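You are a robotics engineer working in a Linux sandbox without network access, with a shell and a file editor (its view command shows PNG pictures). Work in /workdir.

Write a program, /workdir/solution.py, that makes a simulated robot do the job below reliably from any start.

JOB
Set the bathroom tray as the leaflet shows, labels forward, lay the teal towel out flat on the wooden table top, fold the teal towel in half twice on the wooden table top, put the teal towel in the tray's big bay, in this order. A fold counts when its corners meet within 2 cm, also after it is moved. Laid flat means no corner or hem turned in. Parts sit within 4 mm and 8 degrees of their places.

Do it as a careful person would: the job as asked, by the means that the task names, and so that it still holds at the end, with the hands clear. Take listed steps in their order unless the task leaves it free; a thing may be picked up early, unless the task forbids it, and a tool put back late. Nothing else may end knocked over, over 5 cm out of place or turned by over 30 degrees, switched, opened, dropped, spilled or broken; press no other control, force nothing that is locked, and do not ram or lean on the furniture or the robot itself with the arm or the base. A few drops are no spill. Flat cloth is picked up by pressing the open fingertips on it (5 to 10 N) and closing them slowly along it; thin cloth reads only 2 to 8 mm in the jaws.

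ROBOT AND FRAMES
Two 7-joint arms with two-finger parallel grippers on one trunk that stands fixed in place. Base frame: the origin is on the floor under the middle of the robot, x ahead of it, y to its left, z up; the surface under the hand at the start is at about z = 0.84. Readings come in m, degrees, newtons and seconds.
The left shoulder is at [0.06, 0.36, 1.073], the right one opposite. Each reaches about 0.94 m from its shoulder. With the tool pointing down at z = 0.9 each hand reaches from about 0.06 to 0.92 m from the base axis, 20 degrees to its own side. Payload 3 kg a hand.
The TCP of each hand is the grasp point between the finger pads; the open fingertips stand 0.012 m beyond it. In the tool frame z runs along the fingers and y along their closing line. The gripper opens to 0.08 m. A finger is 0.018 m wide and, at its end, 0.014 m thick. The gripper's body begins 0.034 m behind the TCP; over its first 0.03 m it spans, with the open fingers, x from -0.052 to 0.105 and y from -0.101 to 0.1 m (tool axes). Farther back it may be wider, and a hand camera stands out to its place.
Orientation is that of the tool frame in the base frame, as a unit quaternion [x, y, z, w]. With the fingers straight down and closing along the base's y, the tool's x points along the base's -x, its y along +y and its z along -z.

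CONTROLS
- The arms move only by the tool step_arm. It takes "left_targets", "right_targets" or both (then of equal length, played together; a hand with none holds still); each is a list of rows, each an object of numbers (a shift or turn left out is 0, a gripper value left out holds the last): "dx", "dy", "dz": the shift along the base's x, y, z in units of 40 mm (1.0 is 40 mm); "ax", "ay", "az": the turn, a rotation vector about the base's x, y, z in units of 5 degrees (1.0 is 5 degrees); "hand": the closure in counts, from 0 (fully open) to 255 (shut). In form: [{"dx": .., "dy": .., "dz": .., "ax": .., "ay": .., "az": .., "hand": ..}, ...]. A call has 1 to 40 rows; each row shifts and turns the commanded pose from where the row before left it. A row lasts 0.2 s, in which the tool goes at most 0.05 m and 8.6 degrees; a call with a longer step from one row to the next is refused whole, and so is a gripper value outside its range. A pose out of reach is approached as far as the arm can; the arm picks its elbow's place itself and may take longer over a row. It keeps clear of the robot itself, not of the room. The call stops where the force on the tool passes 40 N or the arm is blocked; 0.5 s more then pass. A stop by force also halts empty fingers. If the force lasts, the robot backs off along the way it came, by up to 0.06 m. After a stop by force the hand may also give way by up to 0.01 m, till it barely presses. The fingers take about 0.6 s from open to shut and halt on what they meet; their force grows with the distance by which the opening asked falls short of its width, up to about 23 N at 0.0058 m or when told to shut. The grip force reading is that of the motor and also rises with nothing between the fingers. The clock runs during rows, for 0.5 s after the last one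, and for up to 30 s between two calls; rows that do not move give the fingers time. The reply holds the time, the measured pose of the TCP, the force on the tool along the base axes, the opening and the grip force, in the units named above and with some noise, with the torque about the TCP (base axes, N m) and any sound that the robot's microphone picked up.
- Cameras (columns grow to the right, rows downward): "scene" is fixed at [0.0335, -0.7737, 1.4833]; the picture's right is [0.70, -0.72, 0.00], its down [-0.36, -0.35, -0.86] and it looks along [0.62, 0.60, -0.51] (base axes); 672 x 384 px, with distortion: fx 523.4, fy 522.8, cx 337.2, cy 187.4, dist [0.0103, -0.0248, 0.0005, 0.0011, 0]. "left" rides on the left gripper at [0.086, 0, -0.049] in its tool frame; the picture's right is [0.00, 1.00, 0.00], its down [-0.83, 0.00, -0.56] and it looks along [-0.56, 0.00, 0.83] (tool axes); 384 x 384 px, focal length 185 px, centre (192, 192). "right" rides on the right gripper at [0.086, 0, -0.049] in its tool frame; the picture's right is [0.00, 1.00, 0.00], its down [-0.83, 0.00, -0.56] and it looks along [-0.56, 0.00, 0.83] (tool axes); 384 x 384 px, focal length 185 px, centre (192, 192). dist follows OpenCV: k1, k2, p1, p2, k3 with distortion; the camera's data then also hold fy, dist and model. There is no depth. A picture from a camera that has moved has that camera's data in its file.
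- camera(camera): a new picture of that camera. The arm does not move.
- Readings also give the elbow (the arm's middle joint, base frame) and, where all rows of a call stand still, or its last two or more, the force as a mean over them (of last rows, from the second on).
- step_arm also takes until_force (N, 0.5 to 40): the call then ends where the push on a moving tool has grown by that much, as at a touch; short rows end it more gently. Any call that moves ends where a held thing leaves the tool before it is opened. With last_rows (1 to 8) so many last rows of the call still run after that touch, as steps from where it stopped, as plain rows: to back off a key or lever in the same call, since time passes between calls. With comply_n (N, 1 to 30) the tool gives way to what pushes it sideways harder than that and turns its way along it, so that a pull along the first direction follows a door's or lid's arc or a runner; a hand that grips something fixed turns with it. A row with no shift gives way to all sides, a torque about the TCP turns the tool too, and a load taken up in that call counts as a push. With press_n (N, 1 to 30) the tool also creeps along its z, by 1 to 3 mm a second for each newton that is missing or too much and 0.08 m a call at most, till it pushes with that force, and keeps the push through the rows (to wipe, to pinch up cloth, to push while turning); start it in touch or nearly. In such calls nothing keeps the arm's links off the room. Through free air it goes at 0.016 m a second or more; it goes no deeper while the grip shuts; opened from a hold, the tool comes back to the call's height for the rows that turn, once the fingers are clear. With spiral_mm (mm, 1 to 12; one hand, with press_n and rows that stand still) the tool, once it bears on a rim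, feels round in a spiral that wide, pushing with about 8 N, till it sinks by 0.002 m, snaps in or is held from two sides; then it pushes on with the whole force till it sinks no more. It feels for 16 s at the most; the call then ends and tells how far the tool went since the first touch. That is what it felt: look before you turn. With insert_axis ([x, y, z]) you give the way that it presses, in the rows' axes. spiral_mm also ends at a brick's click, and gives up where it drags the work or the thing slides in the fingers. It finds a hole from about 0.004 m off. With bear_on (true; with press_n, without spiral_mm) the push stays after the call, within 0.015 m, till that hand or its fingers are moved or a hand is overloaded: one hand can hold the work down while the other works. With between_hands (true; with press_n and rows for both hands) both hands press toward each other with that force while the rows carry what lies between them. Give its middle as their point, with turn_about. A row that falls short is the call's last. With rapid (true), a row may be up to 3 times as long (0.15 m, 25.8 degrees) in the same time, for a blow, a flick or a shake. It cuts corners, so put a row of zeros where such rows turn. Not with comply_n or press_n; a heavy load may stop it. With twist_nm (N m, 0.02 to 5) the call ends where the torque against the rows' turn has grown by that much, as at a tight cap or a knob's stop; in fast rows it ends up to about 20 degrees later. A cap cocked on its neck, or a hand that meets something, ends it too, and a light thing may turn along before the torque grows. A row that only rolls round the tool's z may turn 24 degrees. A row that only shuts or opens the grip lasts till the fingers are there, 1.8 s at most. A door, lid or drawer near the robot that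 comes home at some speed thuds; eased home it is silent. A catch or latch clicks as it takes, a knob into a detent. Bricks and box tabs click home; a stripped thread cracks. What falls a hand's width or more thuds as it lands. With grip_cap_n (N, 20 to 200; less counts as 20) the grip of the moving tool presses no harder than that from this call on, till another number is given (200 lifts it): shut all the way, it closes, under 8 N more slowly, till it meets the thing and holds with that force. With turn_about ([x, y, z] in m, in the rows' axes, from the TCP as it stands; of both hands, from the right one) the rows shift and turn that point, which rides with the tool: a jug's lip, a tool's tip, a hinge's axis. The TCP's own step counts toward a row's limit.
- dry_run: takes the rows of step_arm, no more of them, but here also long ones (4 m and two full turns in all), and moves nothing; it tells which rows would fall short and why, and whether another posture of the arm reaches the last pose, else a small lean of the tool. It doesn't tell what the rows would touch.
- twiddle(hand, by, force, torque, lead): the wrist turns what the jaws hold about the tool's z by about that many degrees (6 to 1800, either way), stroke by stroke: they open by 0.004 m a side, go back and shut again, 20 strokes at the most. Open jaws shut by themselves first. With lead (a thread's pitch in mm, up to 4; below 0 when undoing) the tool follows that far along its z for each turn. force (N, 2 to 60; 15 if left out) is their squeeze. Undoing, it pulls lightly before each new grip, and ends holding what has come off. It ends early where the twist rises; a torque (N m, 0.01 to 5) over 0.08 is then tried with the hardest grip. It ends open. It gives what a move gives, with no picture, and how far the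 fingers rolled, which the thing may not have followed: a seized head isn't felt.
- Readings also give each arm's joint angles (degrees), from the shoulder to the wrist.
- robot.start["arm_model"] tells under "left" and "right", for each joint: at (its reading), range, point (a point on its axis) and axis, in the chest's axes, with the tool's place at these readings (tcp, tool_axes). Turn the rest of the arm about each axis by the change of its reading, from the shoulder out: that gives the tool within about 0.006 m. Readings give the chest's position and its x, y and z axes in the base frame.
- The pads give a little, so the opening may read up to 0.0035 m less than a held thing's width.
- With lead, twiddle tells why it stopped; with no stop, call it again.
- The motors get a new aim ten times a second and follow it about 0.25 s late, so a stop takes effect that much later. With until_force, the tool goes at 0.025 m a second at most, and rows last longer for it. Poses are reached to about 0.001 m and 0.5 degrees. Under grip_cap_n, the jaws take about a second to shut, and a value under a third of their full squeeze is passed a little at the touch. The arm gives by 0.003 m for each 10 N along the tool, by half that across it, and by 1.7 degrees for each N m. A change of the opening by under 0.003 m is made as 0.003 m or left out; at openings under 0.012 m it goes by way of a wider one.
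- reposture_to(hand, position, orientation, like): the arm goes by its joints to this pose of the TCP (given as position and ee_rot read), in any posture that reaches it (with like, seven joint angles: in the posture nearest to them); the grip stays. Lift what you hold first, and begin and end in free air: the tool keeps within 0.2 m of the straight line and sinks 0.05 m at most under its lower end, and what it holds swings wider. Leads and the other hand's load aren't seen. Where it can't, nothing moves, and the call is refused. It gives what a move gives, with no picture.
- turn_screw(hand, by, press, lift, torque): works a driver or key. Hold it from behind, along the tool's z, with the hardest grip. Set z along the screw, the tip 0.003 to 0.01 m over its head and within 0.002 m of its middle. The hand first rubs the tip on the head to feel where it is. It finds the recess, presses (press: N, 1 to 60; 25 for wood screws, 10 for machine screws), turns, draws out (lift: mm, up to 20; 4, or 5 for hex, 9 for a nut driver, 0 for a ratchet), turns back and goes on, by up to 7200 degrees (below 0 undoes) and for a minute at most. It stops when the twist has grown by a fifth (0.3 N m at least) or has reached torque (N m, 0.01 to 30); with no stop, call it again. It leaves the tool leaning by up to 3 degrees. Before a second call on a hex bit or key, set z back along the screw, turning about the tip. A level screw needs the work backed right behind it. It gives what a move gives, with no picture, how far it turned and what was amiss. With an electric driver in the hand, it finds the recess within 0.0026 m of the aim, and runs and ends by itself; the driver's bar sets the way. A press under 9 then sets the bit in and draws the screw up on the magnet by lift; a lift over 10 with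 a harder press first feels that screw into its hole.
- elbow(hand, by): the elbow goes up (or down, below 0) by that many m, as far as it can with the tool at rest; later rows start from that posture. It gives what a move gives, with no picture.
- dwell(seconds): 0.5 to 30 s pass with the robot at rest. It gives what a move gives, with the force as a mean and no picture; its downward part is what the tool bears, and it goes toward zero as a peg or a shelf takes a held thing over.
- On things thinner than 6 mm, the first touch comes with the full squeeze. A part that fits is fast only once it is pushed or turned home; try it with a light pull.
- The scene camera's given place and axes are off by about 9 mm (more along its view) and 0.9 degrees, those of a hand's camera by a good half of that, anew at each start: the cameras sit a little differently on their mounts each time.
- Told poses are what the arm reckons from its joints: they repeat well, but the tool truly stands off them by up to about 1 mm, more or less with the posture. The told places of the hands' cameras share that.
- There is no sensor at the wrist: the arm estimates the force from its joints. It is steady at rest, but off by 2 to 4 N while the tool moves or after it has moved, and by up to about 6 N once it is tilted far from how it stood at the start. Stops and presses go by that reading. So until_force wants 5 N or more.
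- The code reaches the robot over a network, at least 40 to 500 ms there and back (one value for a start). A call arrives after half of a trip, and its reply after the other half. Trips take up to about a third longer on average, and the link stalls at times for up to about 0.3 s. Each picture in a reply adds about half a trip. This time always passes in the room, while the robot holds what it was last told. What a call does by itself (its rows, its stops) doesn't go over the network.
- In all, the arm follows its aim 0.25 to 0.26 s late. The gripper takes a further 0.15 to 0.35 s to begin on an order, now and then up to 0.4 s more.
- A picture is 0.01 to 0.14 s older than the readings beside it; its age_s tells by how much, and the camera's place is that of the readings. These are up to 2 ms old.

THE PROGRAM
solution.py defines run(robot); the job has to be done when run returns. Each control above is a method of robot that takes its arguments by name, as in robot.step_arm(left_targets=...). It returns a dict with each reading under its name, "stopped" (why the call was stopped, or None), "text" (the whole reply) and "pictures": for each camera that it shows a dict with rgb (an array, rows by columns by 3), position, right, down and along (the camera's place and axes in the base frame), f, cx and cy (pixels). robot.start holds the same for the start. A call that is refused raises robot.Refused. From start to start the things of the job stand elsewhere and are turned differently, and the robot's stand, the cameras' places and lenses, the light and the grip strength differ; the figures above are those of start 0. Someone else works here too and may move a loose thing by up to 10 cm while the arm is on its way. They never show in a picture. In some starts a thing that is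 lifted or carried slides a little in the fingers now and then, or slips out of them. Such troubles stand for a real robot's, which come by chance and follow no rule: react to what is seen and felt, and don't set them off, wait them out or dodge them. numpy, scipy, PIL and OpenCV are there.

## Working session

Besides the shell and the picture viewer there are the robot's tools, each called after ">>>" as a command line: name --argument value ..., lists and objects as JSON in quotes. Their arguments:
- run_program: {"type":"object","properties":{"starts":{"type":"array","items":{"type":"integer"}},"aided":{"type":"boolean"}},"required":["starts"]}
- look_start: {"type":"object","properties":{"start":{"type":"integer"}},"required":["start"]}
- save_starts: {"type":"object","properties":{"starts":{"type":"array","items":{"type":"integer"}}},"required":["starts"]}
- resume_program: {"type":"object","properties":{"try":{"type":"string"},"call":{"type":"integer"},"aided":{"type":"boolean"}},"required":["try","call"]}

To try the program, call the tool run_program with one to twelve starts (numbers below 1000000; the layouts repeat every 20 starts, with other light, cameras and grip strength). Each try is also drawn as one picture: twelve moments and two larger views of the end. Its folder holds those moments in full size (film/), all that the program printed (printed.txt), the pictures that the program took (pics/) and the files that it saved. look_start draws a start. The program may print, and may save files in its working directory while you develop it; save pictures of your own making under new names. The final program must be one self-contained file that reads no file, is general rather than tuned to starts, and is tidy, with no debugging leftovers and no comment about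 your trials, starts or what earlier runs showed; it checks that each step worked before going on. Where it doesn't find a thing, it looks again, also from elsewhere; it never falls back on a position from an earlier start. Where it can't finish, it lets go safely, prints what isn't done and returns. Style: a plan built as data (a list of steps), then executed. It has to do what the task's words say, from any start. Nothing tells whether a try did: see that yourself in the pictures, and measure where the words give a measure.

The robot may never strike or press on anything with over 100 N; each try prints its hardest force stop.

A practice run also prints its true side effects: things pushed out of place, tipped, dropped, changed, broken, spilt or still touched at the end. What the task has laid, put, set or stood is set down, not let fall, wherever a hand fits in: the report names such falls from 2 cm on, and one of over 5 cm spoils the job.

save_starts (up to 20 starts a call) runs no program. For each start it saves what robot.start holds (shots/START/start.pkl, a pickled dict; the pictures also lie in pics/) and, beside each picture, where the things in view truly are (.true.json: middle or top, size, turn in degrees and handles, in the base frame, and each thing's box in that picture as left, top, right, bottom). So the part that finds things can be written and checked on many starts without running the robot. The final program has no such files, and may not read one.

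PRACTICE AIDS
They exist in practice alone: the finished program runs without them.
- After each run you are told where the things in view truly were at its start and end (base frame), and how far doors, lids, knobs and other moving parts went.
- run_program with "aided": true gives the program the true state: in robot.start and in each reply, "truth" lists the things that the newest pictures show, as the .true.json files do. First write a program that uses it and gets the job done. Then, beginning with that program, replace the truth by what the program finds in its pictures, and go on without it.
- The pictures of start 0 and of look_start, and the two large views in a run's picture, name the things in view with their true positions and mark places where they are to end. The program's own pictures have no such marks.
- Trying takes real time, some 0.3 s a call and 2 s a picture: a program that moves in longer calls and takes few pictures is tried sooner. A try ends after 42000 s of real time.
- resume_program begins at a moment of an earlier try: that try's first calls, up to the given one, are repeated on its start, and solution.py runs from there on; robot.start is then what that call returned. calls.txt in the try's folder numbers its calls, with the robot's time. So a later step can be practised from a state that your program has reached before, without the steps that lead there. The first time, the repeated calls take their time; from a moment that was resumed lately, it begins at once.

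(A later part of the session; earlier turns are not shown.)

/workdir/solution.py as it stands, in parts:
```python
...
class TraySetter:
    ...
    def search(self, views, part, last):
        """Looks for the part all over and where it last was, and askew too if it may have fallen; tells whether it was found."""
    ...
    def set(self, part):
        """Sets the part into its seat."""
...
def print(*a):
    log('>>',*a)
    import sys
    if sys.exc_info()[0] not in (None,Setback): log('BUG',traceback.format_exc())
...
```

>>> run_program --starts '[1134,1123]' --aided true

```text
start 1134: the program ran to its end; ended at 429 s after 236 calls; force stops 1, the hardest at 40 N; side effects: none; picture: runs/064_start1134/film.png
truly, at the start (base frame, m): shampoo refill middle [0.45, -0.059, 0.888], turned 149.0 degrees; shower gel refill middle [0.54, 0.145, 0.894], turned -111.0 degrees; body lotion refill middle [0.54, 0.062, 0.894], turned -70.0 degrees; tooth mug middle [0.45, 0.11, 0.887], turned -90.0 degrees; china soap dish middle [0.455, 0.018, 0.856], turned -10.0 degrees; lemon soap middle [0.356, 0.013, 0.856], turned 164.0 degrees; mug cover middle [0.36, -0.082, 0.848], turned -153.0 degrees; teal towel middle [0.461, -0.287, 0.86], its own corners [[0.541, -0.198, 0.843], [0.467, -0.272, 0.843], [0.289, -0.252, 0.843], [0.469, -0.449, 0.843]], 35% lying open; wooden table top top [0.695, -0.3, 0.84], turned -90.0 degrees; tray's big bay top [0.455, 0.064, 0.846], turned -90.0 degrees; stud press lever middle [0.806, 0.06, 1.162], turned to -0.0 degrees (shut 0.0, open 38.0); stud press ram middle [0.855, 0.06, 0.986], slid to -0.0 (shut 0.0, open 0.046); face towel middle [0.72, 0.38, 1.039], its own corners [[0.852, 0.314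, 1.037], [0.851, 0.319, 1.042], [0.59, 0.32, 1.043], [0.591, 0.316, 1.037]], 52% lying open; laundry scale pan middle [0.72, 0.38, 1.035], slid to 0.0003 (shut 0.0, open 0.03); press stud middle [0.73, 0.075, 0.842], turned 90.0 degrees; press stud middle [0.73, 0.04, 0.842], turned 90.0 degrees
truly, at the end (base frame, m): shower gel refill middle [0.523, 0.209, 0.894], turned -93.0 degrees; body lotion refill middle [0.481, 0.209, 0.894], turned -92.0 degrees; tooth mug middle [0.428, 0.208, 0.887], turned -45.0 degrees; china soap dish middle [0.351, 0.209, 0.872], turned 90.0 degrees; lemon soap middle [0.352, 0.209, 0.883], turned 91.0 degrees; mug cover middle [0.427, 0.209, 0.923], turned -122.0 degrees; teal towel middle [0.458, 0.059, 0.858], its own corners [[0.556, 0.133, 0.854], [0.554, 0.129, 0.849], [0.55, 0.127, 0.866], [0.562, 0.125, 0.858]], 26% lying open; wooden table top top [0.695, -0.3, 0.84], turned -90.0 degrees; yellow t-shirt middle [0.418, 0.407, 0.89], its own corners (two of the hem, then the upper outer ends) [[0.41, 0.487, 0.858], [0.421, 0.415, 0.857], [0.32, 0.358, 0.857], [0.494, 0.462, 0.857]], the middle of its top edge [0.394, 0.32, 0.864], 20% lying open; small cream tub middle [0.422, 0.601, 0.902], turned -90.0 degrees; small blue tub middle [0.409, 0.411, 0.894], turned -90.0 degrees; face towel middle [0.72, 0.38, 1.039], its own corners [[0.852, 0.314, 1.037], [0.851, 0.319, 1.042], [0.59, 0.32, 1.043], [0.591, 0.316, 1.037]], 52% lying open; laundry scale pan middle [0.72, 0.38, 1.035], slid to 0.0003 (shut 0.0, open 0.03); film sleeve middle [0.6, -0.6, 0.84], its own corners [[0.66, -0.68, 0.84], [0.66, -0.52, 0.84], [0.54, -0.52, 0.84], [0.54, -0.68, 0.84]], 100% lying open
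truly, parts that move: stud press lever turns from 0 (shut) to 38 (open) degrees: -0 at the start, -0 to -0 on the way, -0 at the end; stud press ram slides from 0 (shut) to 46 (open) mm: -0 at the start, -0 to -0 on the way, -0 at the end; laundry scale pan slides from 0 (shut) to 30 (open) mm: 0.3 at the start, 0.3 to 0.3 on the way, 0.3 at the end; spray bottle trigger turns from 0 (shut) to 20 (open) degrees: -0 at the start, -0 to -0 on the way, -0 at the end

start 1123: the program ran to its end; ended at 614 s after 319 calls; force stops 0; side effects: none; picture: runs/064_start1123/film.png
truly, at the start (base frame, m): shampoo refill middle [0.532, -0.163, 0.888], turned 2.0 degrees; shower gel refill middle [0.561, 0.02, 0.894], turned 81.0 degrees; body lotion refill middle [0.59, -0.038, 0.894], turned -70.0 degrees; tooth mug middle [0.5, 0.01, 0.887], turned -90.0 degrees; china soap dish middle [0.505, -0.082, 0.856], turned -10.0 degrees; lemon soap middle [0.417, -0.005, 0.856], turned -102.0 degrees; mug cover middle [0.401, -0.095, 0.854], turned 75.0 degrees; teal towel middle [0.511, -0.387, 0.86], its own corners [[0.591, -0.298, 0.843], [0.517, -0.372, 0.843], [0.339, -0.352, 0.843], [0.519, -0.549, 0.843]], 35% lying open; wooden table top top [0.745, -0.4, 0.84], turned -90.0 degrees; tray's big bay top [0.505, -0.036, 0.846], turned -90.0 degrees; wooden bathroom tray middle [0.505, 0.01, 0.855], turned -90.0 degrees; stud press lever middle [0.856, -0.04, 1.162], turned to -0.0 degrees (shut 0.0, open 38.0); yellow t-shirt middle [0.468, 0.307, 0.89], its own corners (two of the hem, then the upper outer ends) [[0.46, 0.387, 0.858], [0.471, 0.316, 0.857], [0.37, 0.258, 0.857], [0.544, 0.362, 0.857]], the middle of its top edge [0.444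, 0.22, 0.864], 20% lying open; face towel middle [0.77, 0.28, 1.039], its own corners [[0.902, 0.214, 1.037], [0.901, 0.219, 1.042], [0.64, 0.22, 1.043], [0.641, 0.216, 1.037]], 52% lying open; laundry scale pan middle [0.77, 0.28, 1.035], slid to 0.0003 (shut 0.0, open 0.03); small blue tub middle [0.459, 0.311, 0.894], turned -90.0 degrees
truly, at the end (base frame, m): shampoo refill middle [0.615, 0.107, 0.894], turned -92.0 degrees; shower gel refill middle [0.574, 0.107, 0.894], turned -90.0 degrees; body lotion refill middle [0.53, 0.107, 0.894], turned -88.0 degrees; tooth mug middle [0.476, 0.108, 0.887], turned -45.0 degrees; china soap dish middle [0.402, 0.107, 0.872], turned 90.0 degrees; lemon soap middle [0.401, 0.11, 0.883], turned -90.0 degrees; mug cover middle [0.476, 0.108, 0.923], turned 120.0 degrees; teal towel middle [0.504, -0.035, 0.857], its own corners [[0.608, 0.022, 0.854], [0.604, 0.024, 0.849], [0.6, 0.033, 0.867], [0.616, 0.026, 0.859]], 27% lying open; wooden table top top [0.745, -0.4, 0.84], turned -90.0 degrees; tray's big bay top [0.505, -0.036, 0.846], turned -90.0 degrees; yellow t-shirt middle [0.468, 0.307, 0.89], its own corners (two of the hem, then the upper outer ends) [[0.46, 0.387, 0.858], [0.471, 0.316, 0.857], [0.37, 0.258, 0.857], [0.544, 0.362, 0.857]], the middle of its top edge [0.444, 0.22, 0.864], 20% lying open; small blue tub middle [0.459, 0.311, 0.894], turned -90.0 degrees
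truly, parts that move: stud press lever turns from 0 (shut) to 38 (open) degrees: -0 at the start, -0 to -0 on the way, -0 at the end; laundry scale pan slides from 0 (shut) to 30 (open) mm: 0.3 at the start, 0.3 to 0.3 on the way, 0.3 at the end; stud press ram slides from 0 (shut) to 46 (open) mm: -0 at the start, -0 to -0 on the way, -0 at the end; bag sealer arm turns from 0 (shut) to 24 (open) degrees: -0 at the start, -0 to -0 on the way, -0 at the end
```

```bash
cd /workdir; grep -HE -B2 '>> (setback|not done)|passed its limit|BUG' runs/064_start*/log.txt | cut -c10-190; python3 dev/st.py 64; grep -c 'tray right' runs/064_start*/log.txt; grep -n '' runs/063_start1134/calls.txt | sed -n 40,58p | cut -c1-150
```

```text
start1134/log.txt-  p49 hem (530 -490) shift -1
start1134/log.txt-  pinch [530, -461, 864, 0, 0, 12]
start1134/log.txt:   NOTE ['stopped in row 3 (right hand): the force on the tool passed its limit at 40 N (the readings are from after the stop); the commanded pose is now the measu
64:1123 FOLD 0.0084 0.0076 -4 |  10  -1 | u   2   9  -7 v   2   3  11 z 23 max 17
64:1123 STOW 0.014 0.0126 -4 |  | u   4  12  -4 v  -2   2   9 z 18 max 17
64:1134 FOLD 0.0079 0.0072 -4 |   9   3 | u  -6  -3 -19 v   9   1   4 z 17 max 19
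64:1134 STOW 0.0148 0.0133 -1 |  | u   2   8  -4 v   4  -4  -2 z 17 max 12
runs/064_start1123/log.txt:1
runs/064_start1134/log.txt:1
40:40 67.3 s camera
41:41 72.9 s step_arm
42:42 73.0 s camera
43:43 77.7 s step_arm
44:44 79.9 s step_arm
45:45 81.5 s step_arm
46:46 83.1 s step_arm
47:47 83.2 s camera
48:48 84.4 s step_arm
49:49 86.0 s step_arm
50:50 87.4 s step_arm
51:51 87.5 s camera
52:52 89.0 s step_arm
53:53 89.1 s camera
54:54 91.1 s step_arm
55:55 91.2 s camera
56:56 93.0 s step_arm
57:57 93.1 s camera
58:58 109.0 s step_arm
```

>>> resume_program --try "063_start1134" --call 48 --aided true

```text
start 1134: the program ran to its end; ended at 629 s after 275 calls; force stops 0; side effects: none; picture: runs/065_start1134/film.png
truly, at the start (base frame, m): shampoo refill middle [0.45, -0.059, 0.888], turned 149.0 degrees; shower gel refill middle [0.54, 0.145, 0.894], turned -111.0 degrees; body lotion refill middle [0.54, 0.062, 0.894], turned -70.0 degrees; tooth mug middle [0.45, 0.11, 0.887], turned -90.0 degrees; china soap dish middle [0.455, 0.018, 0.856], turned -10.0 degrees; lemon soap middle [0.356, 0.013, 0.856], turned 164.0 degrees; mug cover middle [0.36, -0.082, 0.848], turned -153.0 degrees; teal towel middle [0.461, -0.287, 0.86], its own corners [[0.541, -0.198, 0.843], [0.467, -0.272, 0.843], [0.289, -0.252, 0.843], [0.469, -0.449, 0.843]], 35% lying open; wooden table top top [0.695, -0.3, 0.84], turned -90.0 degrees; tray's big bay top [0.455, 0.064, 0.846], turned -90.0 degrees; stud press lever middle [0.806, 0.06, 1.162], turned to -0.0 degrees (shut 0.0, open 38.0); stud press ram middle [0.855, 0.06, 0.986], slid to -0.0 (shut 0.0, open 0.046); face towel middle [0.72, 0.38, 1.039], its own corners [[0.852, 0.314,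 1.037], [0.851, 0.319, 1.042], [0.59, 0.32, 1.043], [0.591, 0.316, 1.037]], 52% lying open; laundry scale pan middle [0.72, 0.38, 1.035], slid to 0.0003 (shut 0.0, open 0.03); press stud middle [0.73, 0.075, 0.842], turned 90.0 degrees; press stud middle [0.73, 0.04, 0.842], turned 90.0 degrees
truly, at the end (base frame, m): shower gel refill middle [0.524, 0.209, 0.894], turned -94.0 degrees; body lotion refill middle [0.481, 0.208, 0.894], turned -92.0 degrees; tooth mug middle [0.427, 0.208, 0.887], turned -45.0 degrees; china soap dish middle [0.35, 0.209, 0.872], turned 90.0 degrees; lemon soap middle [0.351, 0.21, 0.883], turned 90.0 degrees; mug cover middle [0.428, 0.208, 0.923], turned -123.0 degrees; teal towel middle [0.469, 0.065, 0.857], its own corners [[0.574, 0.126, 0.854], [0.572, 0.12, 0.849], [0.565, 0.124, 0.866], [0.58, 0.124, 0.859]], 26% lying open; wooden table top top [0.695, -0.3, 0.84], turned -90.0 degrees; yellow t-shirt middle [0.418, 0.407, 0.89], its own corners (two of the hem, then the upper outer ends) [[0.41, 0.487, 0.858], [0.421, 0.415, 0.857], [0.32, 0.358, 0.857], [0.494, 0.462, 0.857]], the middle of its top edge [0.394, 0.32, 0.864], 20% lying open; small cream tub middle [0.422, 0.601, 0.902], turned -90.0 degrees; small blue tub middle [0.409, 0.411, 0.894], turned -90.0 degrees; face towel middle [0.72, 0.38, 1.039], its own corners [[0.852, 0.314, 1.037], [0.851, 0.319, 1.042], [0.59, 0.32, 1.043], [0.591, 0.316, 1.037]], 52% lying open; laundry scale pan middle [0.72, 0.38, 1.035], slid to 0.0003 (shut 0.0, open 0.03); film sleeve middle [0.6, -0.6, 0.84], its own corners [[0.66, -0.68, 0.84], [0.66, -0.52, 0.84], [0.54, -0.52, 0.84], [0.54, -0.68, 0.84]], 100% lying open
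truly, parts that move: stud press lever turns from 0 (shut) to 38 (open) degrees: -0 at the start, -0 to -0 on the way, -0 at the end; stud press ram slides from 0 (shut) to 46 (open) mm: -0 at the start, -0 to -0 on the way, -0 at the end; laundry scale pan slides from 0 (shut) to 30 (open) mm: 0.3 at the start, 0.3 to 0.3 on the way, 0.3 at the end; spray bottle trigger turns from 0 (shut) to 20 (open) degrees: -0 at the start, -0 to -0 on the way, -0 at the end
```

```bash
cd /workdir; grep -E 'TRANSFER|ASKEW|>> (setback|not)|BUG|CHECK' runs/065_start1134/log.txt | cut -c1-170 | head -30; python3 dev/st.py 65
cat > dev/mkfinal.sh <<'EOF'
#!/bin/bash
cd /workdir; cat dev/{core,see,find,room,tray,cloth,towel,main}.py > solution.py; python3 -m py_compile solution.py && wc -l solution.py
EOF
chmod +x dev/mkfinal.sh; dev/mkfinal.sh; python3 -m pyflakes solution.py 2>&1 | head; python3 - <<'EOF'
import ast,re
s=open('/workdir/solution.py').read(); t=ast.parse(s)
names=set()
for n in ast.walk(t):
    if isinstance(n,(ast.FunctionDef,ast.ClassDef)): names.add(n.name)
for n in t.body:
    if isinstance(n,ast.Assign):
        for x in ast.walk(n.targets[0]):
            if isinstance(x,ast.Name): names.add(x.id)
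print('unused:',[n for n in names if len(re.findall(r'\b'+n+r'\b',s))<2]); print('longest line',max(map(len,s.split('\n'))), sum(len(l)>140 for l in s.split('\n')))
print([l.strip() for l in s.split('\n') if re.search(r'\b(trial|debug|truth|layout|run \d|start \d|open\(|pickle|TODO)\b',l)])
EOF
sed -n 1,60p dev/room.py
```

```text
 p4 loc pink bottle ASKEW 89 to 81 true 90 err (2 0 2)
t129 TRANSFER right green bottle cost 0.4 yaw 27->45 lean 0 to (-60 -45 6)
 p12 loc pink bottle ASKEW 88 to 82 true 90 err (1 1 2)
t180 TRANSFER left mug cost 0.0 yaw -90->-90 lean 0 to (60 -190 0)
 p17 loc pink bottle ASKEW 88 to 82 true 90 err (2 1 2)
t230 TRANSFER left pink bottle cost 8.8 yaw 82->-45 lean 20 then 68 to (90 -100 6)
t270 TRANSFER right orange bottle cost 3.9 yaw 94->90 lean 50 to (110 98 6)
t301 TRANSFER right orange bottle cost 4.2 yaw 83->90 lean 50 to (110 98 6)
t325 TRANSFER left green bottle cost 0.7 yaw 48->45 lean 0 to (26 98 6)
t357 TRANSFER left green bottle cost 2.6 yaw 28->30 lean 25 to (68 98 6)
t378 TRANSFER left pink bottle cost 0.6 yaw -49->-15 lean 0 to (26 98 6)
t403 TRANSFER right soap dish cost 2.3 yaw -10->90 lean 0 to (-104 98 22)
t436 TRANSFER right soap cost 0.9 yaw 163->90 lean 0 to (-104 98 33)
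t453 TRANSFER right mug cost 0.3 yaw 90->135 lean 0 to (-28 98 6)
t472 TRANSFER right mug cover cost 0.3 yaw 105->135 lean 0 to (-28 98 76)
CHECK t504/1811 (0 1 0) 0 (0 0 0) 4 (1 1 0) 2 (1 1 0) (1 -1 0) 0 (2 0 0) 0 (0 1 1)
65:1134 FOLD 0.0086 0.0072 -0 |  12   6 | u  -5  -2 -14 v  12  11   9 z 18 max 16
65:1134 STOW 0.0158 0.0144 -3 |  | u   2   8  -7 v   6   4   4 z 17 max 15
2147 solution.py
python3.13: No module named pyflakes
unused: []
longest line 155 14
[]


def shell(x, y, up, spacing):
    """Points on the faces of a box, in the tool frame; up counts from the TCP toward the wrist."""
    ticks = [np.linspace(a, b, math.ceil((b - a) / spacing) + 1) for a, b in (x, y, up)]
    grid = np.stack(np.meshgrid(*ticks, indexing="ij"), -1)
    face = np.ones(grid.shape[:3], bool)
    face[1:-1, 1:-1, 1:-1] = False
    return grid[face] * [1, 1, -1]


HAND_BODY = np.vstack([
    shell((-0.021, 0.021), (-0.103, 0.103), (0.034, 0.055), 0.016),
    shell((-0.027, 0.027), (-0.103, 0.103), (0.065, 0.085), 0.016),
    shell((-0.033, 0.033), (-0.103, 0.103), (0.10, 0.18), 0.018),
    shell((-0.052, -0.03), (-0.02, 0.02), (0.038, 0.056), 0.014),
    shell((0.03, 0.11), (-0.018, 0.018), (0.045, 0.09), 0.016),
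    solid(*((disc(0.039 if up < 0.12 else 0.046, 16), -up) for up in np.arange(0.07, 0.21, 0.015)))])


def hand_points(*openings):
    """Points on the hand with its fingers at these openings, in the tool frame."""
    finger = np.vstack([shell((-0.009, 0.009), (0.0, 0.014), (-FINGERTIP, 0.008), 0.007),
                        shell((-0.011, 0.011), (0.006, 0.026), (0.018, 0.034), 0.011)])
    return np.vstack([HAND_BODY] + [(finger + [0.0, opening / 2, 0.0]) * [1, side, 1] for opening in openings for side in (1, -1)])


def block(place, size, rounding=0.0):
    """An upright prism with rounded corners that stands at this place."""
    return np.array([place[0], place[1], place[2] + size[2] / 2, *towards(place[3]), *np.divide(size, 2), rounding])


def clearance(points, blocks):
    """The least distance of the points from the blocks, up to 0.02 m."""
    least, low, high = 0.02, points.min(0), points.max(0)
    for x, y, z, cos, sin, half_x, half_y, half_z, rounding in blocks:
        span = np.array([abs(cos) * half_x + abs(sin) * half_y, abs(sin) * half_x + abs(cos) * half_y, half_z]) + least
        if np.any(low > (x, y, z) + span) or np.any(high < (x, y, z) - span):
            continue
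        dx, dy, dz = (points - (x, y, z)).T
        over_x = np.maximum(np.abs(cos * dx + sin * dy) - half_x + rounding, 0.0)
        over_y = np.maximum(np.abs(cos * dy - sin * dx) - half_y + rounding, 0.0)
        beside = np.maximum(np.hypot(over_x, over_y) - rounding, 0.0)
        least = min(least, np.hypot(beside, np.maximum(np.abs(dz) - half_z, 0.0)).min())
    return least


def pose_clearance(p, points, blocks):
    return clearance(p[:3] + points @ tool_axes(p).T, blocks)


def reachable(hand, p):
    if not WRIST_NEAR <= wrist_distance(hand, p) <= WRIST_REACH + 0.003:
        return False
    bend, turn = wrist_angles(hand, p)
    return bend >= 12.0 and -200.0 <= turn <= 116.0


def leg_is_free(hand, a, b, points, blocks, margin):
    stops = math.ceil(np.linalg.norm((b - a)[:3]) / 0.015 + np.linalg.norm((b - a)[3:]) / 9.0)
```

>>> run_program --starts '[2000,2001,2002,2003,2004,2005,2006,2007,2008,2009,2010,2011]' --aided false

```text
start 2000: the program ran to its end; ended at 457 s after 246 calls; force stops 0; side effects: none; picture: runs/066_start2000/film.png
truly, at the start (base frame, m): shampoo refill middle [0.64, 0.005, 0.894], turned -60.0 degrees; shower gel refill middle [0.64, 0.12, 0.894], turned -125.0 degrees; body lotion refill middle [0.64, 0.062, 0.894], turned -70.0 degrees; tooth mug middle [0.55, 0.11, 0.887], turned -90.0 degrees; china soap dish middle [0.555, 0.018, 0.856], turned -10.0 degrees; lemon soap middle [0.467, 0.095, 0.856], turned -102.0 degrees; mug cover middle [0.465, 0.01, 0.854], turned -90.0 degrees; teal towel middle [0.561, -0.287, 0.86], its own corners [[0.641, -0.198, 0.843], [0.567, -0.272, 0.843], [0.389, -0.252, 0.843], [0.569, -0.449, 0.843]], 35% lying open; wooden table top top [0.795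, -0.3, 0.84], turned -90.0 degrees; tray's big bay top [0.555, 0.064, 0.846], turned -90.0 degrees; face towel middle [0.82, 0.38, 1.039], its own corners [[0.952, 0.313, 1.037], [0.951, 0.318, 1.042], [0.69, 0.32, 1.043], [0.691, 0.316, 1.037]], 52% lying open; laundry scale pan middle [0.82, 0.38, 1.035], slid to 0.0003 (shut 0.0, open 0.03); wooden bathroom tray middle [0.555, 0.11, 0.855], turned -90.0 degrees; stud press lever middle [0.906, 0.06, 1.162], turned to -0.0 degrees (shut 0.0, open 38.0); laundry scale middle [0.816, 0.38, 0.915], turned -90.0 degrees; yellow t-shirt middle [0.518, 0.407, 0.89], its own corners (two of the hem, then the upper outer ends) [[0.51, 0.487, 0.858], [0.521, 0.415, 0.857], [0.42, 0.358, 0.857], [0.594, 0.462, 0.857]], the middle of its top edge [0.494, 0.319, 0.864], 20% lying open
truly, at the end (base frame, m): china soap dish middle [0.45, 0.209, 0.872], turned 90.0 degrees; lemon soap middle [0.451, 0.21, 0.883], turned -90.0 degrees; teal towel middle [0.571, 0.063, 0.858], its own corners [[0.673, 0.121, 0.854], [0.671, 0.121, 0.849], [0.665, 0.132, 0.868], [0.683, 0.125, 0.859]], 27% lying open; wooden table top top [0.795, -0.3, 0.84], turned -90.0 degrees; tray's big bay top [0.555, 0.064, 0.846], turned -90.0 degrees; yellow t-shirt middle [0.518, 0.407, 0.89], its own corners (two of the hem, then the upper outer ends) [[0.51, 0.487, 0.858], [0.521, 0.415, 0.857], [0.42, 0.358, 0.857], [0.594, 0.462, 0.857]], the middle of its top edge [0.494, 0.319, 0.864], 20% lying open; small blue tub middle [0.509, 0.411, 0.894], turned -90.0 degrees; small cream tub middle [0.522, 0.601, 0.902], turned -90.0 degrees
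truly, parts that move: laundry scale pan slides from 0 (shut) to 30 (open) mm: 0.3 at the start, 0.3 to 0.3 on the way, 0.3 at the end; stud press lever turns from 0 (shut) to 38 (open) degrees: -0 at the start, -0 to -0 on the way, -0 at the end; stud press ram slides from 0 (shut) to 46 (open) mm: -0 at the start, -0 to -0 on the way, -0 at the end; spray bottle trigger turns from 0 (shut) to 20 (open) degrees: -0 at the start, -0 to -0 on the way, -0 at the end; bag sealer arm turns from 0 (shut) to 24 (open) degrees: -0 at the start, -0 to -0 on the way, -0 at the end
done: find the tray and its parts
done: set the orange bottle
done: set the green bottle
done: set the pink bottle
done: set the soap dish
done: set the soap
done: set the mug
done: set the mug cover
done: check the tray
done: lay the towel flat
done: fold the towel once
done: fold the towel again
done: put the towel in the bay
the job is done

start 2001: the program ran to its end; ended at 522 s after 268 calls; force stops 0; side effects: none; picture: runs/066_start2001/film.png
truly, at the start (base frame, m): shampoo refill middle [0.514, -0.16, 0.888], turned 31.0 degrees; shower gel refill middle [0.523, 0.019, 0.894], turned 11.0 degrees; body lotion refill middle [0.541, -0.073, 0.894], turned 133.0 degrees; tooth mug middle [0.456, 0.024, 0.887], turned 69.0 degrees; china soap dish middle [0.455, -0.082, 0.856], turned -10.0 degrees; lemon soap middle [0.367, -0.005, 0.856], turned -102.0 degrees; mug cover middle [0.365, -0.09, 0.854], turned -90.0 degrees; teal towel middle [0.461, -0.387, 0.86], its own corners [[0.541, -0.298, 0.843], [0.467, -0.372, 0.843], [0.289, -0.352, 0.843], [0.469, -0.549, 0.843]], 35% lying open; wooden table top top [0.695, -0.4, 0.84], turned -90.0 degrees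; tray's big bay top [0.455, -0.036, 0.846], turned -90.0 degrees; small cream tub middle [0.422, 0.501, 0.902], turned -90.0 degrees; yellow t-shirt middle [0.418, 0.307, 0.89], its own corners (two of the hem, then the upper outer ends) [[0.41, 0.387, 0.858], [0.421, 0.315, 0.857], [0.32, 0.258, 0.857], [0.494, 0.362, 0.857]], the middle of its top edge [0.394, 0.22, 0.864], 20% lying open; small blue tub middle [0.409, 0.311, 0.894], turned -90.0 degrees; face towel middle [0.72, 0.28, 1.039], its own corners [[0.852, 0.214, 1.037], [0.851, 0.219, 1.042], [0.59, 0.22, 1.043], [0.591, 0.216, 1.037]], 52% lying open; laundry scale pan middle [0.72, 0.28, 1.035], slid to 0.0003 (shut 0.0, open 0.03); laundry scale middle [0.716, 0.28, 0.915], turned -90.0 degrees
truly, at the end (base frame, m): shampoo refill middle [0.564, 0.107, 0.894], turned -89.0 degrees; shower gel refill middle [0.522, 0.109, 0.894], turned -91.0 degrees; body lotion refill middle [0.48, 0.108, 0.894], turned -89.0 degrees; tooth mug middle [0.426, 0.109, 0.887], turned 113.0 degrees; china soap dish middle [0.351, 0.109, 0.872], turned 90.0 degrees; lemon soap middle [0.351, 0.109, 0.883], turned -90.0 degrees; mug cover middle [0.426, 0.109, 0.923], turned -91.0 degrees; teal towel middle [0.457, -0.032, 0.857], its own corners [[0.566, 0.023, 0.853], [0.554, 0.031, 0.849], [0.557, 0.025, 0.866], [0.568, 0.026, 0.858]], 26% lying open; wooden table top top [0.695, -0.4, 0.84], turned -90.0 degrees; tray's big bay top [0.455, -0.036, 0.846], turned -90.0 degrees; small cream tub middle [0.422, 0.501, 0.902], turned -90.0 degrees; yellow t-shirt middle [0.418, 0.307, 0.89], its own corners (two of the hem, then the upper outer ends) [[0.41, 0.387, 0.858], [0.421, 0.315, 0.857], [0.32, 0.258, 0.857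], [0.494, 0.362, 0.857]], the middle of its top edge [0.394, 0.22, 0.864], 20% lying open; small blue tub middle [0.409, 0.311, 0.894], turned -90.0 degrees
truly, parts that move: laundry scale pan slides from 0 (shut) to 30 (open) mm: 0.3 at the start, 0.3 to 0.3 on the way, 0.3 at the end; stud press lever turns from 0 (shut) to 38 (open) degrees: -0 at the start, -0 to -0 on the way, -0 at the end; stud press ram slides from 0 (shut) to 46 (open) mm: -0 at the start, -0 to -0 on the way, -0 at the end; spray bottle trigger turns from 0 (shut) to 20 (open) degrees: -0 at the start, -0 to -0 on the way, -0 at the end
done: find the tray and its parts
done: set the orange bottle
done: set the green bottle
done: set the pink bottle
done: set the soap dish
done: set the soap
done: set the mug
done: set the mug cover
done: check the tray
done: lay the towel flat
done: fold the towel once
done: fold the towel again
done: put the towel in the bay
the job is done

start 2002: the program ran to its end; ended at 592 s after 289 calls; force stops 0; side effects: none; picture: runs/066_start2002/film.png
truly, at the start (base frame, m): shampoo refill middle [0.54, -0.095, 0.894], turned -60.0 degrees; shower gel refill middle [0.54, 0.02, 0.894], turned -125.0 degrees; body lotion refill middle [0.54, -0.038, 0.894], turned -70.0 degrees; tooth mug middle [0.466, 0.023, 0.887], turned -28.0 degrees; china soap dish middle [0.455, -0.082, 0.856], turned -10.0 degrees; lemon soap middle [0.367, -0.005, 0.856], turned -102.0 degrees; mug cover middle [0.365, -0.09, 0.854], turned -90.0 degrees; teal towel middle [0.461, -0.387, 0.86], its own corners [[0.541, -0.298, 0.843], [0.467, -0.372, 0.843], [0.289, -0.352, 0.843], [0.469, -0.549, 0.843]], 35% lying open; wooden table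 top top [0.695, -0.4, 0.84], turned -90.0 degrees; tray's big bay top [0.455, -0.036, 0.846], turned -90.0 degrees; stud press lever middle [0.806, -0.04, 1.162], turned to -0.0 degrees (shut 0.0, open 38.0); face towel middle [0.72, 0.28, 1.039], its own corners [[0.852, 0.214, 1.037], [0.851, 0.219, 1.042], [0.59, 0.22, 1.043], [0.591, 0.216, 1.037]], 52% lying open; laundry scale pan middle [0.72, 0.28, 1.035], slid to 0.0003 (shut 0.0, open 0.03); wooden bathroom tray middle [0.455, 0.01, 0.855], turned -90.0 degrees; stud press ram middle [0.855, -0.04, 0.986], slid to -0.0 (shut 0.0, open 0.046); press stud middle [0.73, -0.025, 0.842], turned 90.0 degrees
truly, at the end (base frame, m): shower gel refill middle [0.524, 0.108, 0.894], turned -90.0 degrees; body lotion refill middle [0.481, 0.108, 0.894], turned -91.0 degrees; tooth mug middle [0.426, 0.108, 0.887], turned 18.0 degrees; china soap dish middle [0.351, 0.108, 0.872], turned 90.0 degrees; lemon soap middle [0.351, 0.109, 0.883], turned -90.0 degrees; mug cover middle [0.427, 0.109, 0.923], turned -89.0 degrees; teal towel middle [0.468, -0.04, 0.858], its own corners [[0.569, 0.024, 0.854], [0.565, 0.023, 0.849], [0.562, 0.026, 0.866], [0.575, 0.027, 0.86]], 26% lying open; wooden table top top [0.695, -0.4, 0.84], turned -90.0 degrees; tray's big bay top [0.455, -0.036, 0.846], turned -90.0 degrees; small cream tub middle [0.426, 0.504, 0.902], turned -90.0 degrees; yellow t-shirt middle [0.418, 0.307, 0.89], its own corners (two of the hem, then the upper outer ends) [[0.41, 0.387, 0.858], [0.421, 0.315, 0.857], [0.32, 0.258, 0.857], [0.494, 0.362, 0.857]], the middle of its top edge [0.394, 0.22, 0.864], 20% lying open; small blue tub middle [0.409, 0.311, 0.894], turned -90.0 degrees
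truly, parts that move: stud press lever turns from 0 (shut) to 38 (open) degrees: -0 at the start, -0 to -0 on the way, -0 at the end; laundry scale pan slides from 0 (shut) to 30 (open) mm: 0.3 at the start, 0.3 to 0.3 on the way, 0.3 at the end; stud press ram slides from 0 (shut) to 46 (open) mm: -0 at the start, -0 to -0 on the way, -0 at the end; spray bottle trigger turns from 0 (shut) to 20 (open) degrees: -0 at the start, -0 to -0 on the way, -0 at the end
done: find the tray and its parts
done: set the orange bottle
done: set the green bottle
done: set the pink bottle
done: set the soap dish
done: set the soap
done: set the mug
done: set the mug cover
done: check the tray
done: lay the towel flat
done: fold the towel once
done: fold the towel again
done: put the towel in the bay
the job is done

start 2003: the program ran to its end; ended at 667 s after 306 calls; force stops 0; side effects: none; picture: runs/066_start2003/film.png
truly, at the start (base frame, m): shampoo refill middle [0.532, -0.163, 0.888], turned 2.0 degrees; shower gel refill middle [0.561, 0.02, 0.894], turned 81.0 degrees; body lotion refill middle [0.59, -0.038, 0.894], turned -70.0 degrees; tooth mug middle [0.5, 0.01, 0.887], turned -90.0 degrees; china soap dish middle [0.505, -0.082, 0.856], turned -10.0 degrees; lemon soap middle [0.417, -0.005, 0.856], turned -102.0 degrees; mug cover middle [0.401, -0.095, 0.854], turned 75.0 degrees; teal towel middle [0.511, -0.387, 0.86], its own corners [[0.591, -0.298, 0.843], [0.517, -0.372, 0.843], [0.339, -0.352, 0.843], [0.519, -0.549, 0.843]], 35% lying open; wooden table top top [0.745, -0.4, 0.84], turned -90.0 degrees; tray's big bay top [0.505, -0.036, 0.846], turned -90.0 degrees; wooden bathroom tray middle [0.505, 0.01, 0.855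], turned -90.0 degrees; stud press lever middle [0.856, -0.04, 1.162], turned to -0.0 degrees (shut 0.0, open 38.0); press stud middle [0.78, -0.025, 0.842], turned 90.0 degrees; yellow t-shirt middle [0.468, 0.307, 0.89], its own corners (two of the hem, then the upper outer ends) [[0.46, 0.387, 0.858], [0.471, 0.316, 0.857], [0.37, 0.258, 0.857], [0.544, 0.362, 0.857]], the middle of its top edge [0.444, 0.22, 0.864], 20% lying open; small blue tub middle [0.459, 0.311, 0.894], turned -90.0 degrees; press stud middle [0.78, -0.13, 0.842], turned 90.0 degrees
truly, at the end (base frame, m): shampoo refill middle [0.615, 0.11, 0.894], turned -91.0 degrees; shower gel refill middle [0.572, 0.11, 0.894], turned -90.0 degrees; body lotion refill middle [0.53, 0.11, 0.894], turned -91.0 degrees; tooth mug middle [0.478, 0.108, 0.887], turned -44.0 degrees; china soap dish middle [0.401, 0.11, 0.872], turned 90.0 degrees; lemon soap middle [0.402, 0.107, 0.883], turned -89.0 degrees; mug cover middle [0.477, 0.108, 0.923], turned 45.0 degrees; teal towel middle [0.505, -0.044, 0.858], its own corners [[0.605, 0.023, 0.854], [0.602, 0.021, 0.849], [0.6, 0.022, 0.868], [0.613, 0.023, 0.86]], 25% lying open; wooden table top top [0.745, -0.4, 0.84], turned -90.0 degrees; tray's big bay top [0.505, -0.035, 0.846], turned -90.0 degrees; small cream tub middle [0.472, 0.501, 0.902], turned -90.0 degrees; yellow t-shirt middle [0.468, 0.307, 0.89], its own corners (two of the hem, then the upper outer ends) [[0.46, 0.387, 0.858], [0.471, 0.316, 0.857], [0.37, 0.258, 0.857], [0.544, 0.362, 0.857]], the middle of its top edge [0.444, 0.22, 0.864], 20% lying open; small blue tub middle [0.459, 0.311, 0.894], turned -90.0 degrees
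truly, parts that move: stud press lever turns from 0 (shut) to 38 (open) degrees: -0 at the start, -0 to -0 on the way, -0 at the end; laundry scale pan slides from 0 (shut) to 30 (open) mm: 0.3 at the start, 0.3 to 0.3 on the way, 0.3 at the end; stud press ram slides from 0 (shut) to 46 (open) mm: -0 at the start, -0 to -0 on the way, -0 at the end; spray bottle trigger turns from 0 (shut) to 20 (open) degrees: -0 at the start, -0 to -0 on the way, -0 at the end; bag sealer arm turns from 0 (shut) to 24 (open) degrees: -0 at the start, -0 to -0 on the way, -0 at the end
done: find the tray and its parts
setback: set the orange bottle: stopped in row 4 (left hand): the held thing left the tool; the commanded pose is now the measured one
done: set the orange bottle
done: set the green bottle
done: set the pink bottle
done: set the soap dish
done: set the soap
done: set the mug
done: set the mug cover
done: check the tray
done: lay the towel flat
done: fold the towel once
done: fold the towel again
done: put the towel in the bay
the job is done

start 2004: the program ran to its end; ended at 451 s after 236 calls; force stops 0; side effects: none; picture: runs/066_start2004/film.png
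truly, at the start (base frame, m): shampoo refill middle [0.59, -0.095, 0.894], turned -60.0 degrees; shower gel refill middle [0.561, -0.161, 0.888], turned -128.0 degrees; body lotion refill middle [0.59, -0.038, 0.894], turned -70.0 degrees; tooth mug middle [0.5, 0.01, 0.887], turned -90.0 degrees; china soap dish middle [0.505, -0.082, 0.856], turned -10.0 degrees; lemon soap middle [0.439, -0.19, 0.85], turned -150.0 degrees; mug cover middle [0.412, -0.024, 0.854], turned -82.0 degrees; teal towel middle [0.511, -0.387, 0.86], its own corners [[0.591, -0.298, 0.843], [0.517, -0.372, 0.843], [0.339, -0.352, 0.843], [0.519, -0.549, 0.843]], 35% lying open; wooden table top top [0.745, -0.4, 0.84], turned -90.0 degrees; tray's big bay top [0.505, -0.036, 0.846], turned -90.0 degrees; stud press lever middle [0.856, -0.04, 1.162], turned to -0.0 degrees (shut 0.0, open 38.0); wooden bathroom tray middle [0.505, 0.01, 0.855], turned -90.0 degrees; stud press ram middle [0.905, -0.04, 0.986], slid to -0.0 (shut 0.0, open 0.046); press stud middle [0.78, -0.025, 0.842], turned 90.0 degrees; press stud middle [0.78, -0.06, 0.842], turned 90.0 degrees; face towel middle [0.77, 0.28, 1.039], its own corners [[0.902, 0.214, 1.037], [0.901, 0.219, 1.042], [0.64, 0.22, 1.043], [0.641, 0.216, 1.037]], 52% lying open
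truly, at the end (base frame, m): shampoo refill middle [0.614, 0.107, 0.894], turned -90.0 degrees; shower gel refill middle [0.573, 0.109, 0.894], turned -91.0 degrees; body lotion refill middle [0.531, 0.109, 0.894], turned -91.0 degrees; tooth mug middle [0.476, 0.108, 0.887], turned -45.0 degrees; mug cover middle [0.476, 0.108, 0.923], turned -83.0 degrees; teal towel middle [0.504, -0.037, 0.858], its own corners [[0.607, 0.022, 0.854], [0.605, 0.023, 0.849], [0.604, 0.018, 0.872], [0.617, 0.021, 0.86]], 26% lying open; wooden table top top [0.745, -0.4, 0.84], turned -90.0 degrees; tray's big bay top [0.505, -0.036, 0.846], turned -90.0 degrees; small cream tub middle [0.472, 0.501, 0.902], turned -90.0 degrees; yellow t-shirt middle [0.468, 0.307, 0.89], its own corners (two of the hem, then the upper outer ends) [[0.46, 0.387, 0.858], [0.471, 0.316, 0.857], [0.37, 0.258, 0.857], [0.544, 0.362, 0.857]], the middle of its top edge [0.444, 0.22, 0.864], 20% lying open; small blue tub middle [0.459, 0.311, 0.894], turned -90.0 degrees
truly, parts that move: stud press lever turns from 0 (shut) to 38 (open) degrees: -0 at the start, -0 to -0 on the way, -0 at the end; stud press ram slides from 0 (shut) to 46 (open) mm: -0 at the start, -0 to -0 on the way, -0 at the end; laundry scale pan slides from 0 (shut) to 30 (open) mm: 0.3 at the start, 0.3 to 0.3 on the way, 0.3 at the end; spray bottle trigger turns from 0 (shut) to 20 (open) degrees: -0 at the start, -0 to -0 on the way, -0 at the end; bag sealer arm turns from 0 (shut) to 24 (open) degrees: -0 at the start, -0 to -0 on the way, -0 at the end
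done: find the tray and its parts
done: set the orange bottle
done: set the green bottle
done: set the pink bottle
done: set the soap dish
done: set the soap
done: set the mug
done: set the mug cover
done: check the tray
done: lay the towel flat
done: fold the towel once
done: fold the towel again
done: put the towel in the bay
the job is done

start 2005: the program ran to its end; ended at 444 s after 244 calls; force stops 0; side effects: none; picture: runs/066_start2005/film.png
truly, at the start (base frame, m): shampoo refill middle [0.59, -0.045, 0.894], turned -60.0 degrees; shower gel refill middle [0.506, -0.112, 0.888], turned 104.0 degrees; body lotion refill middle [0.59, 0.012, 0.894], turned -70.0 degrees; tooth mug middle [0.541, 0.08, 0.887], turned -167.0 degrees; china soap dish middle [0.505, -0.032, 0.856], turned -10.0 degrees; lemon soap middle [0.417, 0.045, 0.856], turned -102.0 degrees; mug cover middle [0.415, -0.04, 0.854], turned -90.0 degrees; teal towel middle [0.511, -0.337, 0.86], its own corners [[0.591, -0.248, 0.843], [0.517, -0.322, 0.843], [0.339, -0.302, 0.843], [0.519, -0.499, 0.843]], 35% lying open; wooden table top top [0.745, -0.35, 0.84], turned -90.0 degrees; tray's big bay top [0.505, 0.014, 0.846], turned -90.0 degrees; stud press lever middle [0.856, 0.01, 1.162], turned to -0.0 degrees (shut 0.0, open 38.0); wooden bathroom tray middle [0.505, 0.06, 0.855], turned -90.0 degrees; stud press ram middle [0.905, 0.01, 0.986], slid to -0.0 (shut 0.0, open 0.046); face towel middle [0.77, 0.33, 1.039], its own corners [[0.902, 0.264, 1.037], [0.901, 0.269, 1.042], [0.64, 0.27, 1.043], [0.641, 0.266, 1.037]], 52% lying open; laundry scale pan middle [0.77, 0.33, 1.035], slid to 0.0003 (shut 0.0, open 0.03); press stud middle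 [0.78, -0.045, 0.842], turned 90.0 degrees
truly, at the end (base frame, m): shampoo refill middle [0.615, 0.158, 0.894], turned -89.0 degrees; shower gel refill middle [0.573, 0.159, 0.894], turned -90.0 degrees; body lotion refill middle [0.531, 0.158, 0.894], turned -91.0 degrees; tooth mug middle [0.477, 0.159, 0.887], turned 163.0 degrees; china soap dish middle [0.402, 0.159, 0.872], turned 90.0 degrees; lemon soap middle [0.401, 0.158, 0.883], turned -90.0 degrees; mug cover middle [0.476, 0.159, 0.923], turned -90.0 degrees; teal towel middle [0.515, 0.018, 0.858], its own corners [[0.625, 0.067, 0.855], [0.622, 0.069, 0.85], [0.607, 0.081, 0.865], [0.626, 0.07, 0.861]], 26% lying open; wooden table top top [0.745, -0.35, 0.84], turned -90.0 degrees; tray's big bay top [0.505, 0.014, 0.846], turned -90.0 degrees; small cream tub middle [0.472, 0.551, 0.902], turned -90.0 degrees; yellow t-shirt middle [0.468, 0.357, 0.89], its own corners (two of the hem, then the upper outer ends) [[0.46, 0.437, 0.858], [0.471, 0.366, 0.857], [0.37, 0.308, 0.857], [0.544, 0.412, 0.857]], the middle of its top edge [0.444, 0.27, 0.864], 20% lying open; small blue tub middle [0.459, 0.361, 0.894], turned -90.0 degrees
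truly, parts that move: stud press lever turns from 0 (shut) to 38 (open) degrees: -0 at the start, -0 to -0 on the way, -0 at the end; stud press ram slides from 0 (shut) to 46 (open) mm: -0 at the start, -0 to -0 on the way, -0 at the end; laundry scale pan slides from 0 (shut) to 30 (open) mm: 0.3 at the start, 0.3 to 0.3 on the way, 0.3 at the end; spray bottle trigger turns from 0 (shut) to 20 (open) degrees: -0 at the start, -0 to -0 on the way, -0 at the end
done: find the tray and its parts
done: set the orange bottle
done: set the green bottle
done: set the pink bottle
done: set the soap dish
done: set the soap
done: set the mug
done: set the mug cover
done: check the tray
done: lay the towel flat
done: fold the towel once
done: fold the towel again
done: put the towel in the bay
the job is done

start 2006: the program ran to its end; ended at 434 s after 239 calls; force stops 1, the hardest at 40 N; side effects: none; picture: runs/066_start2006/film.png
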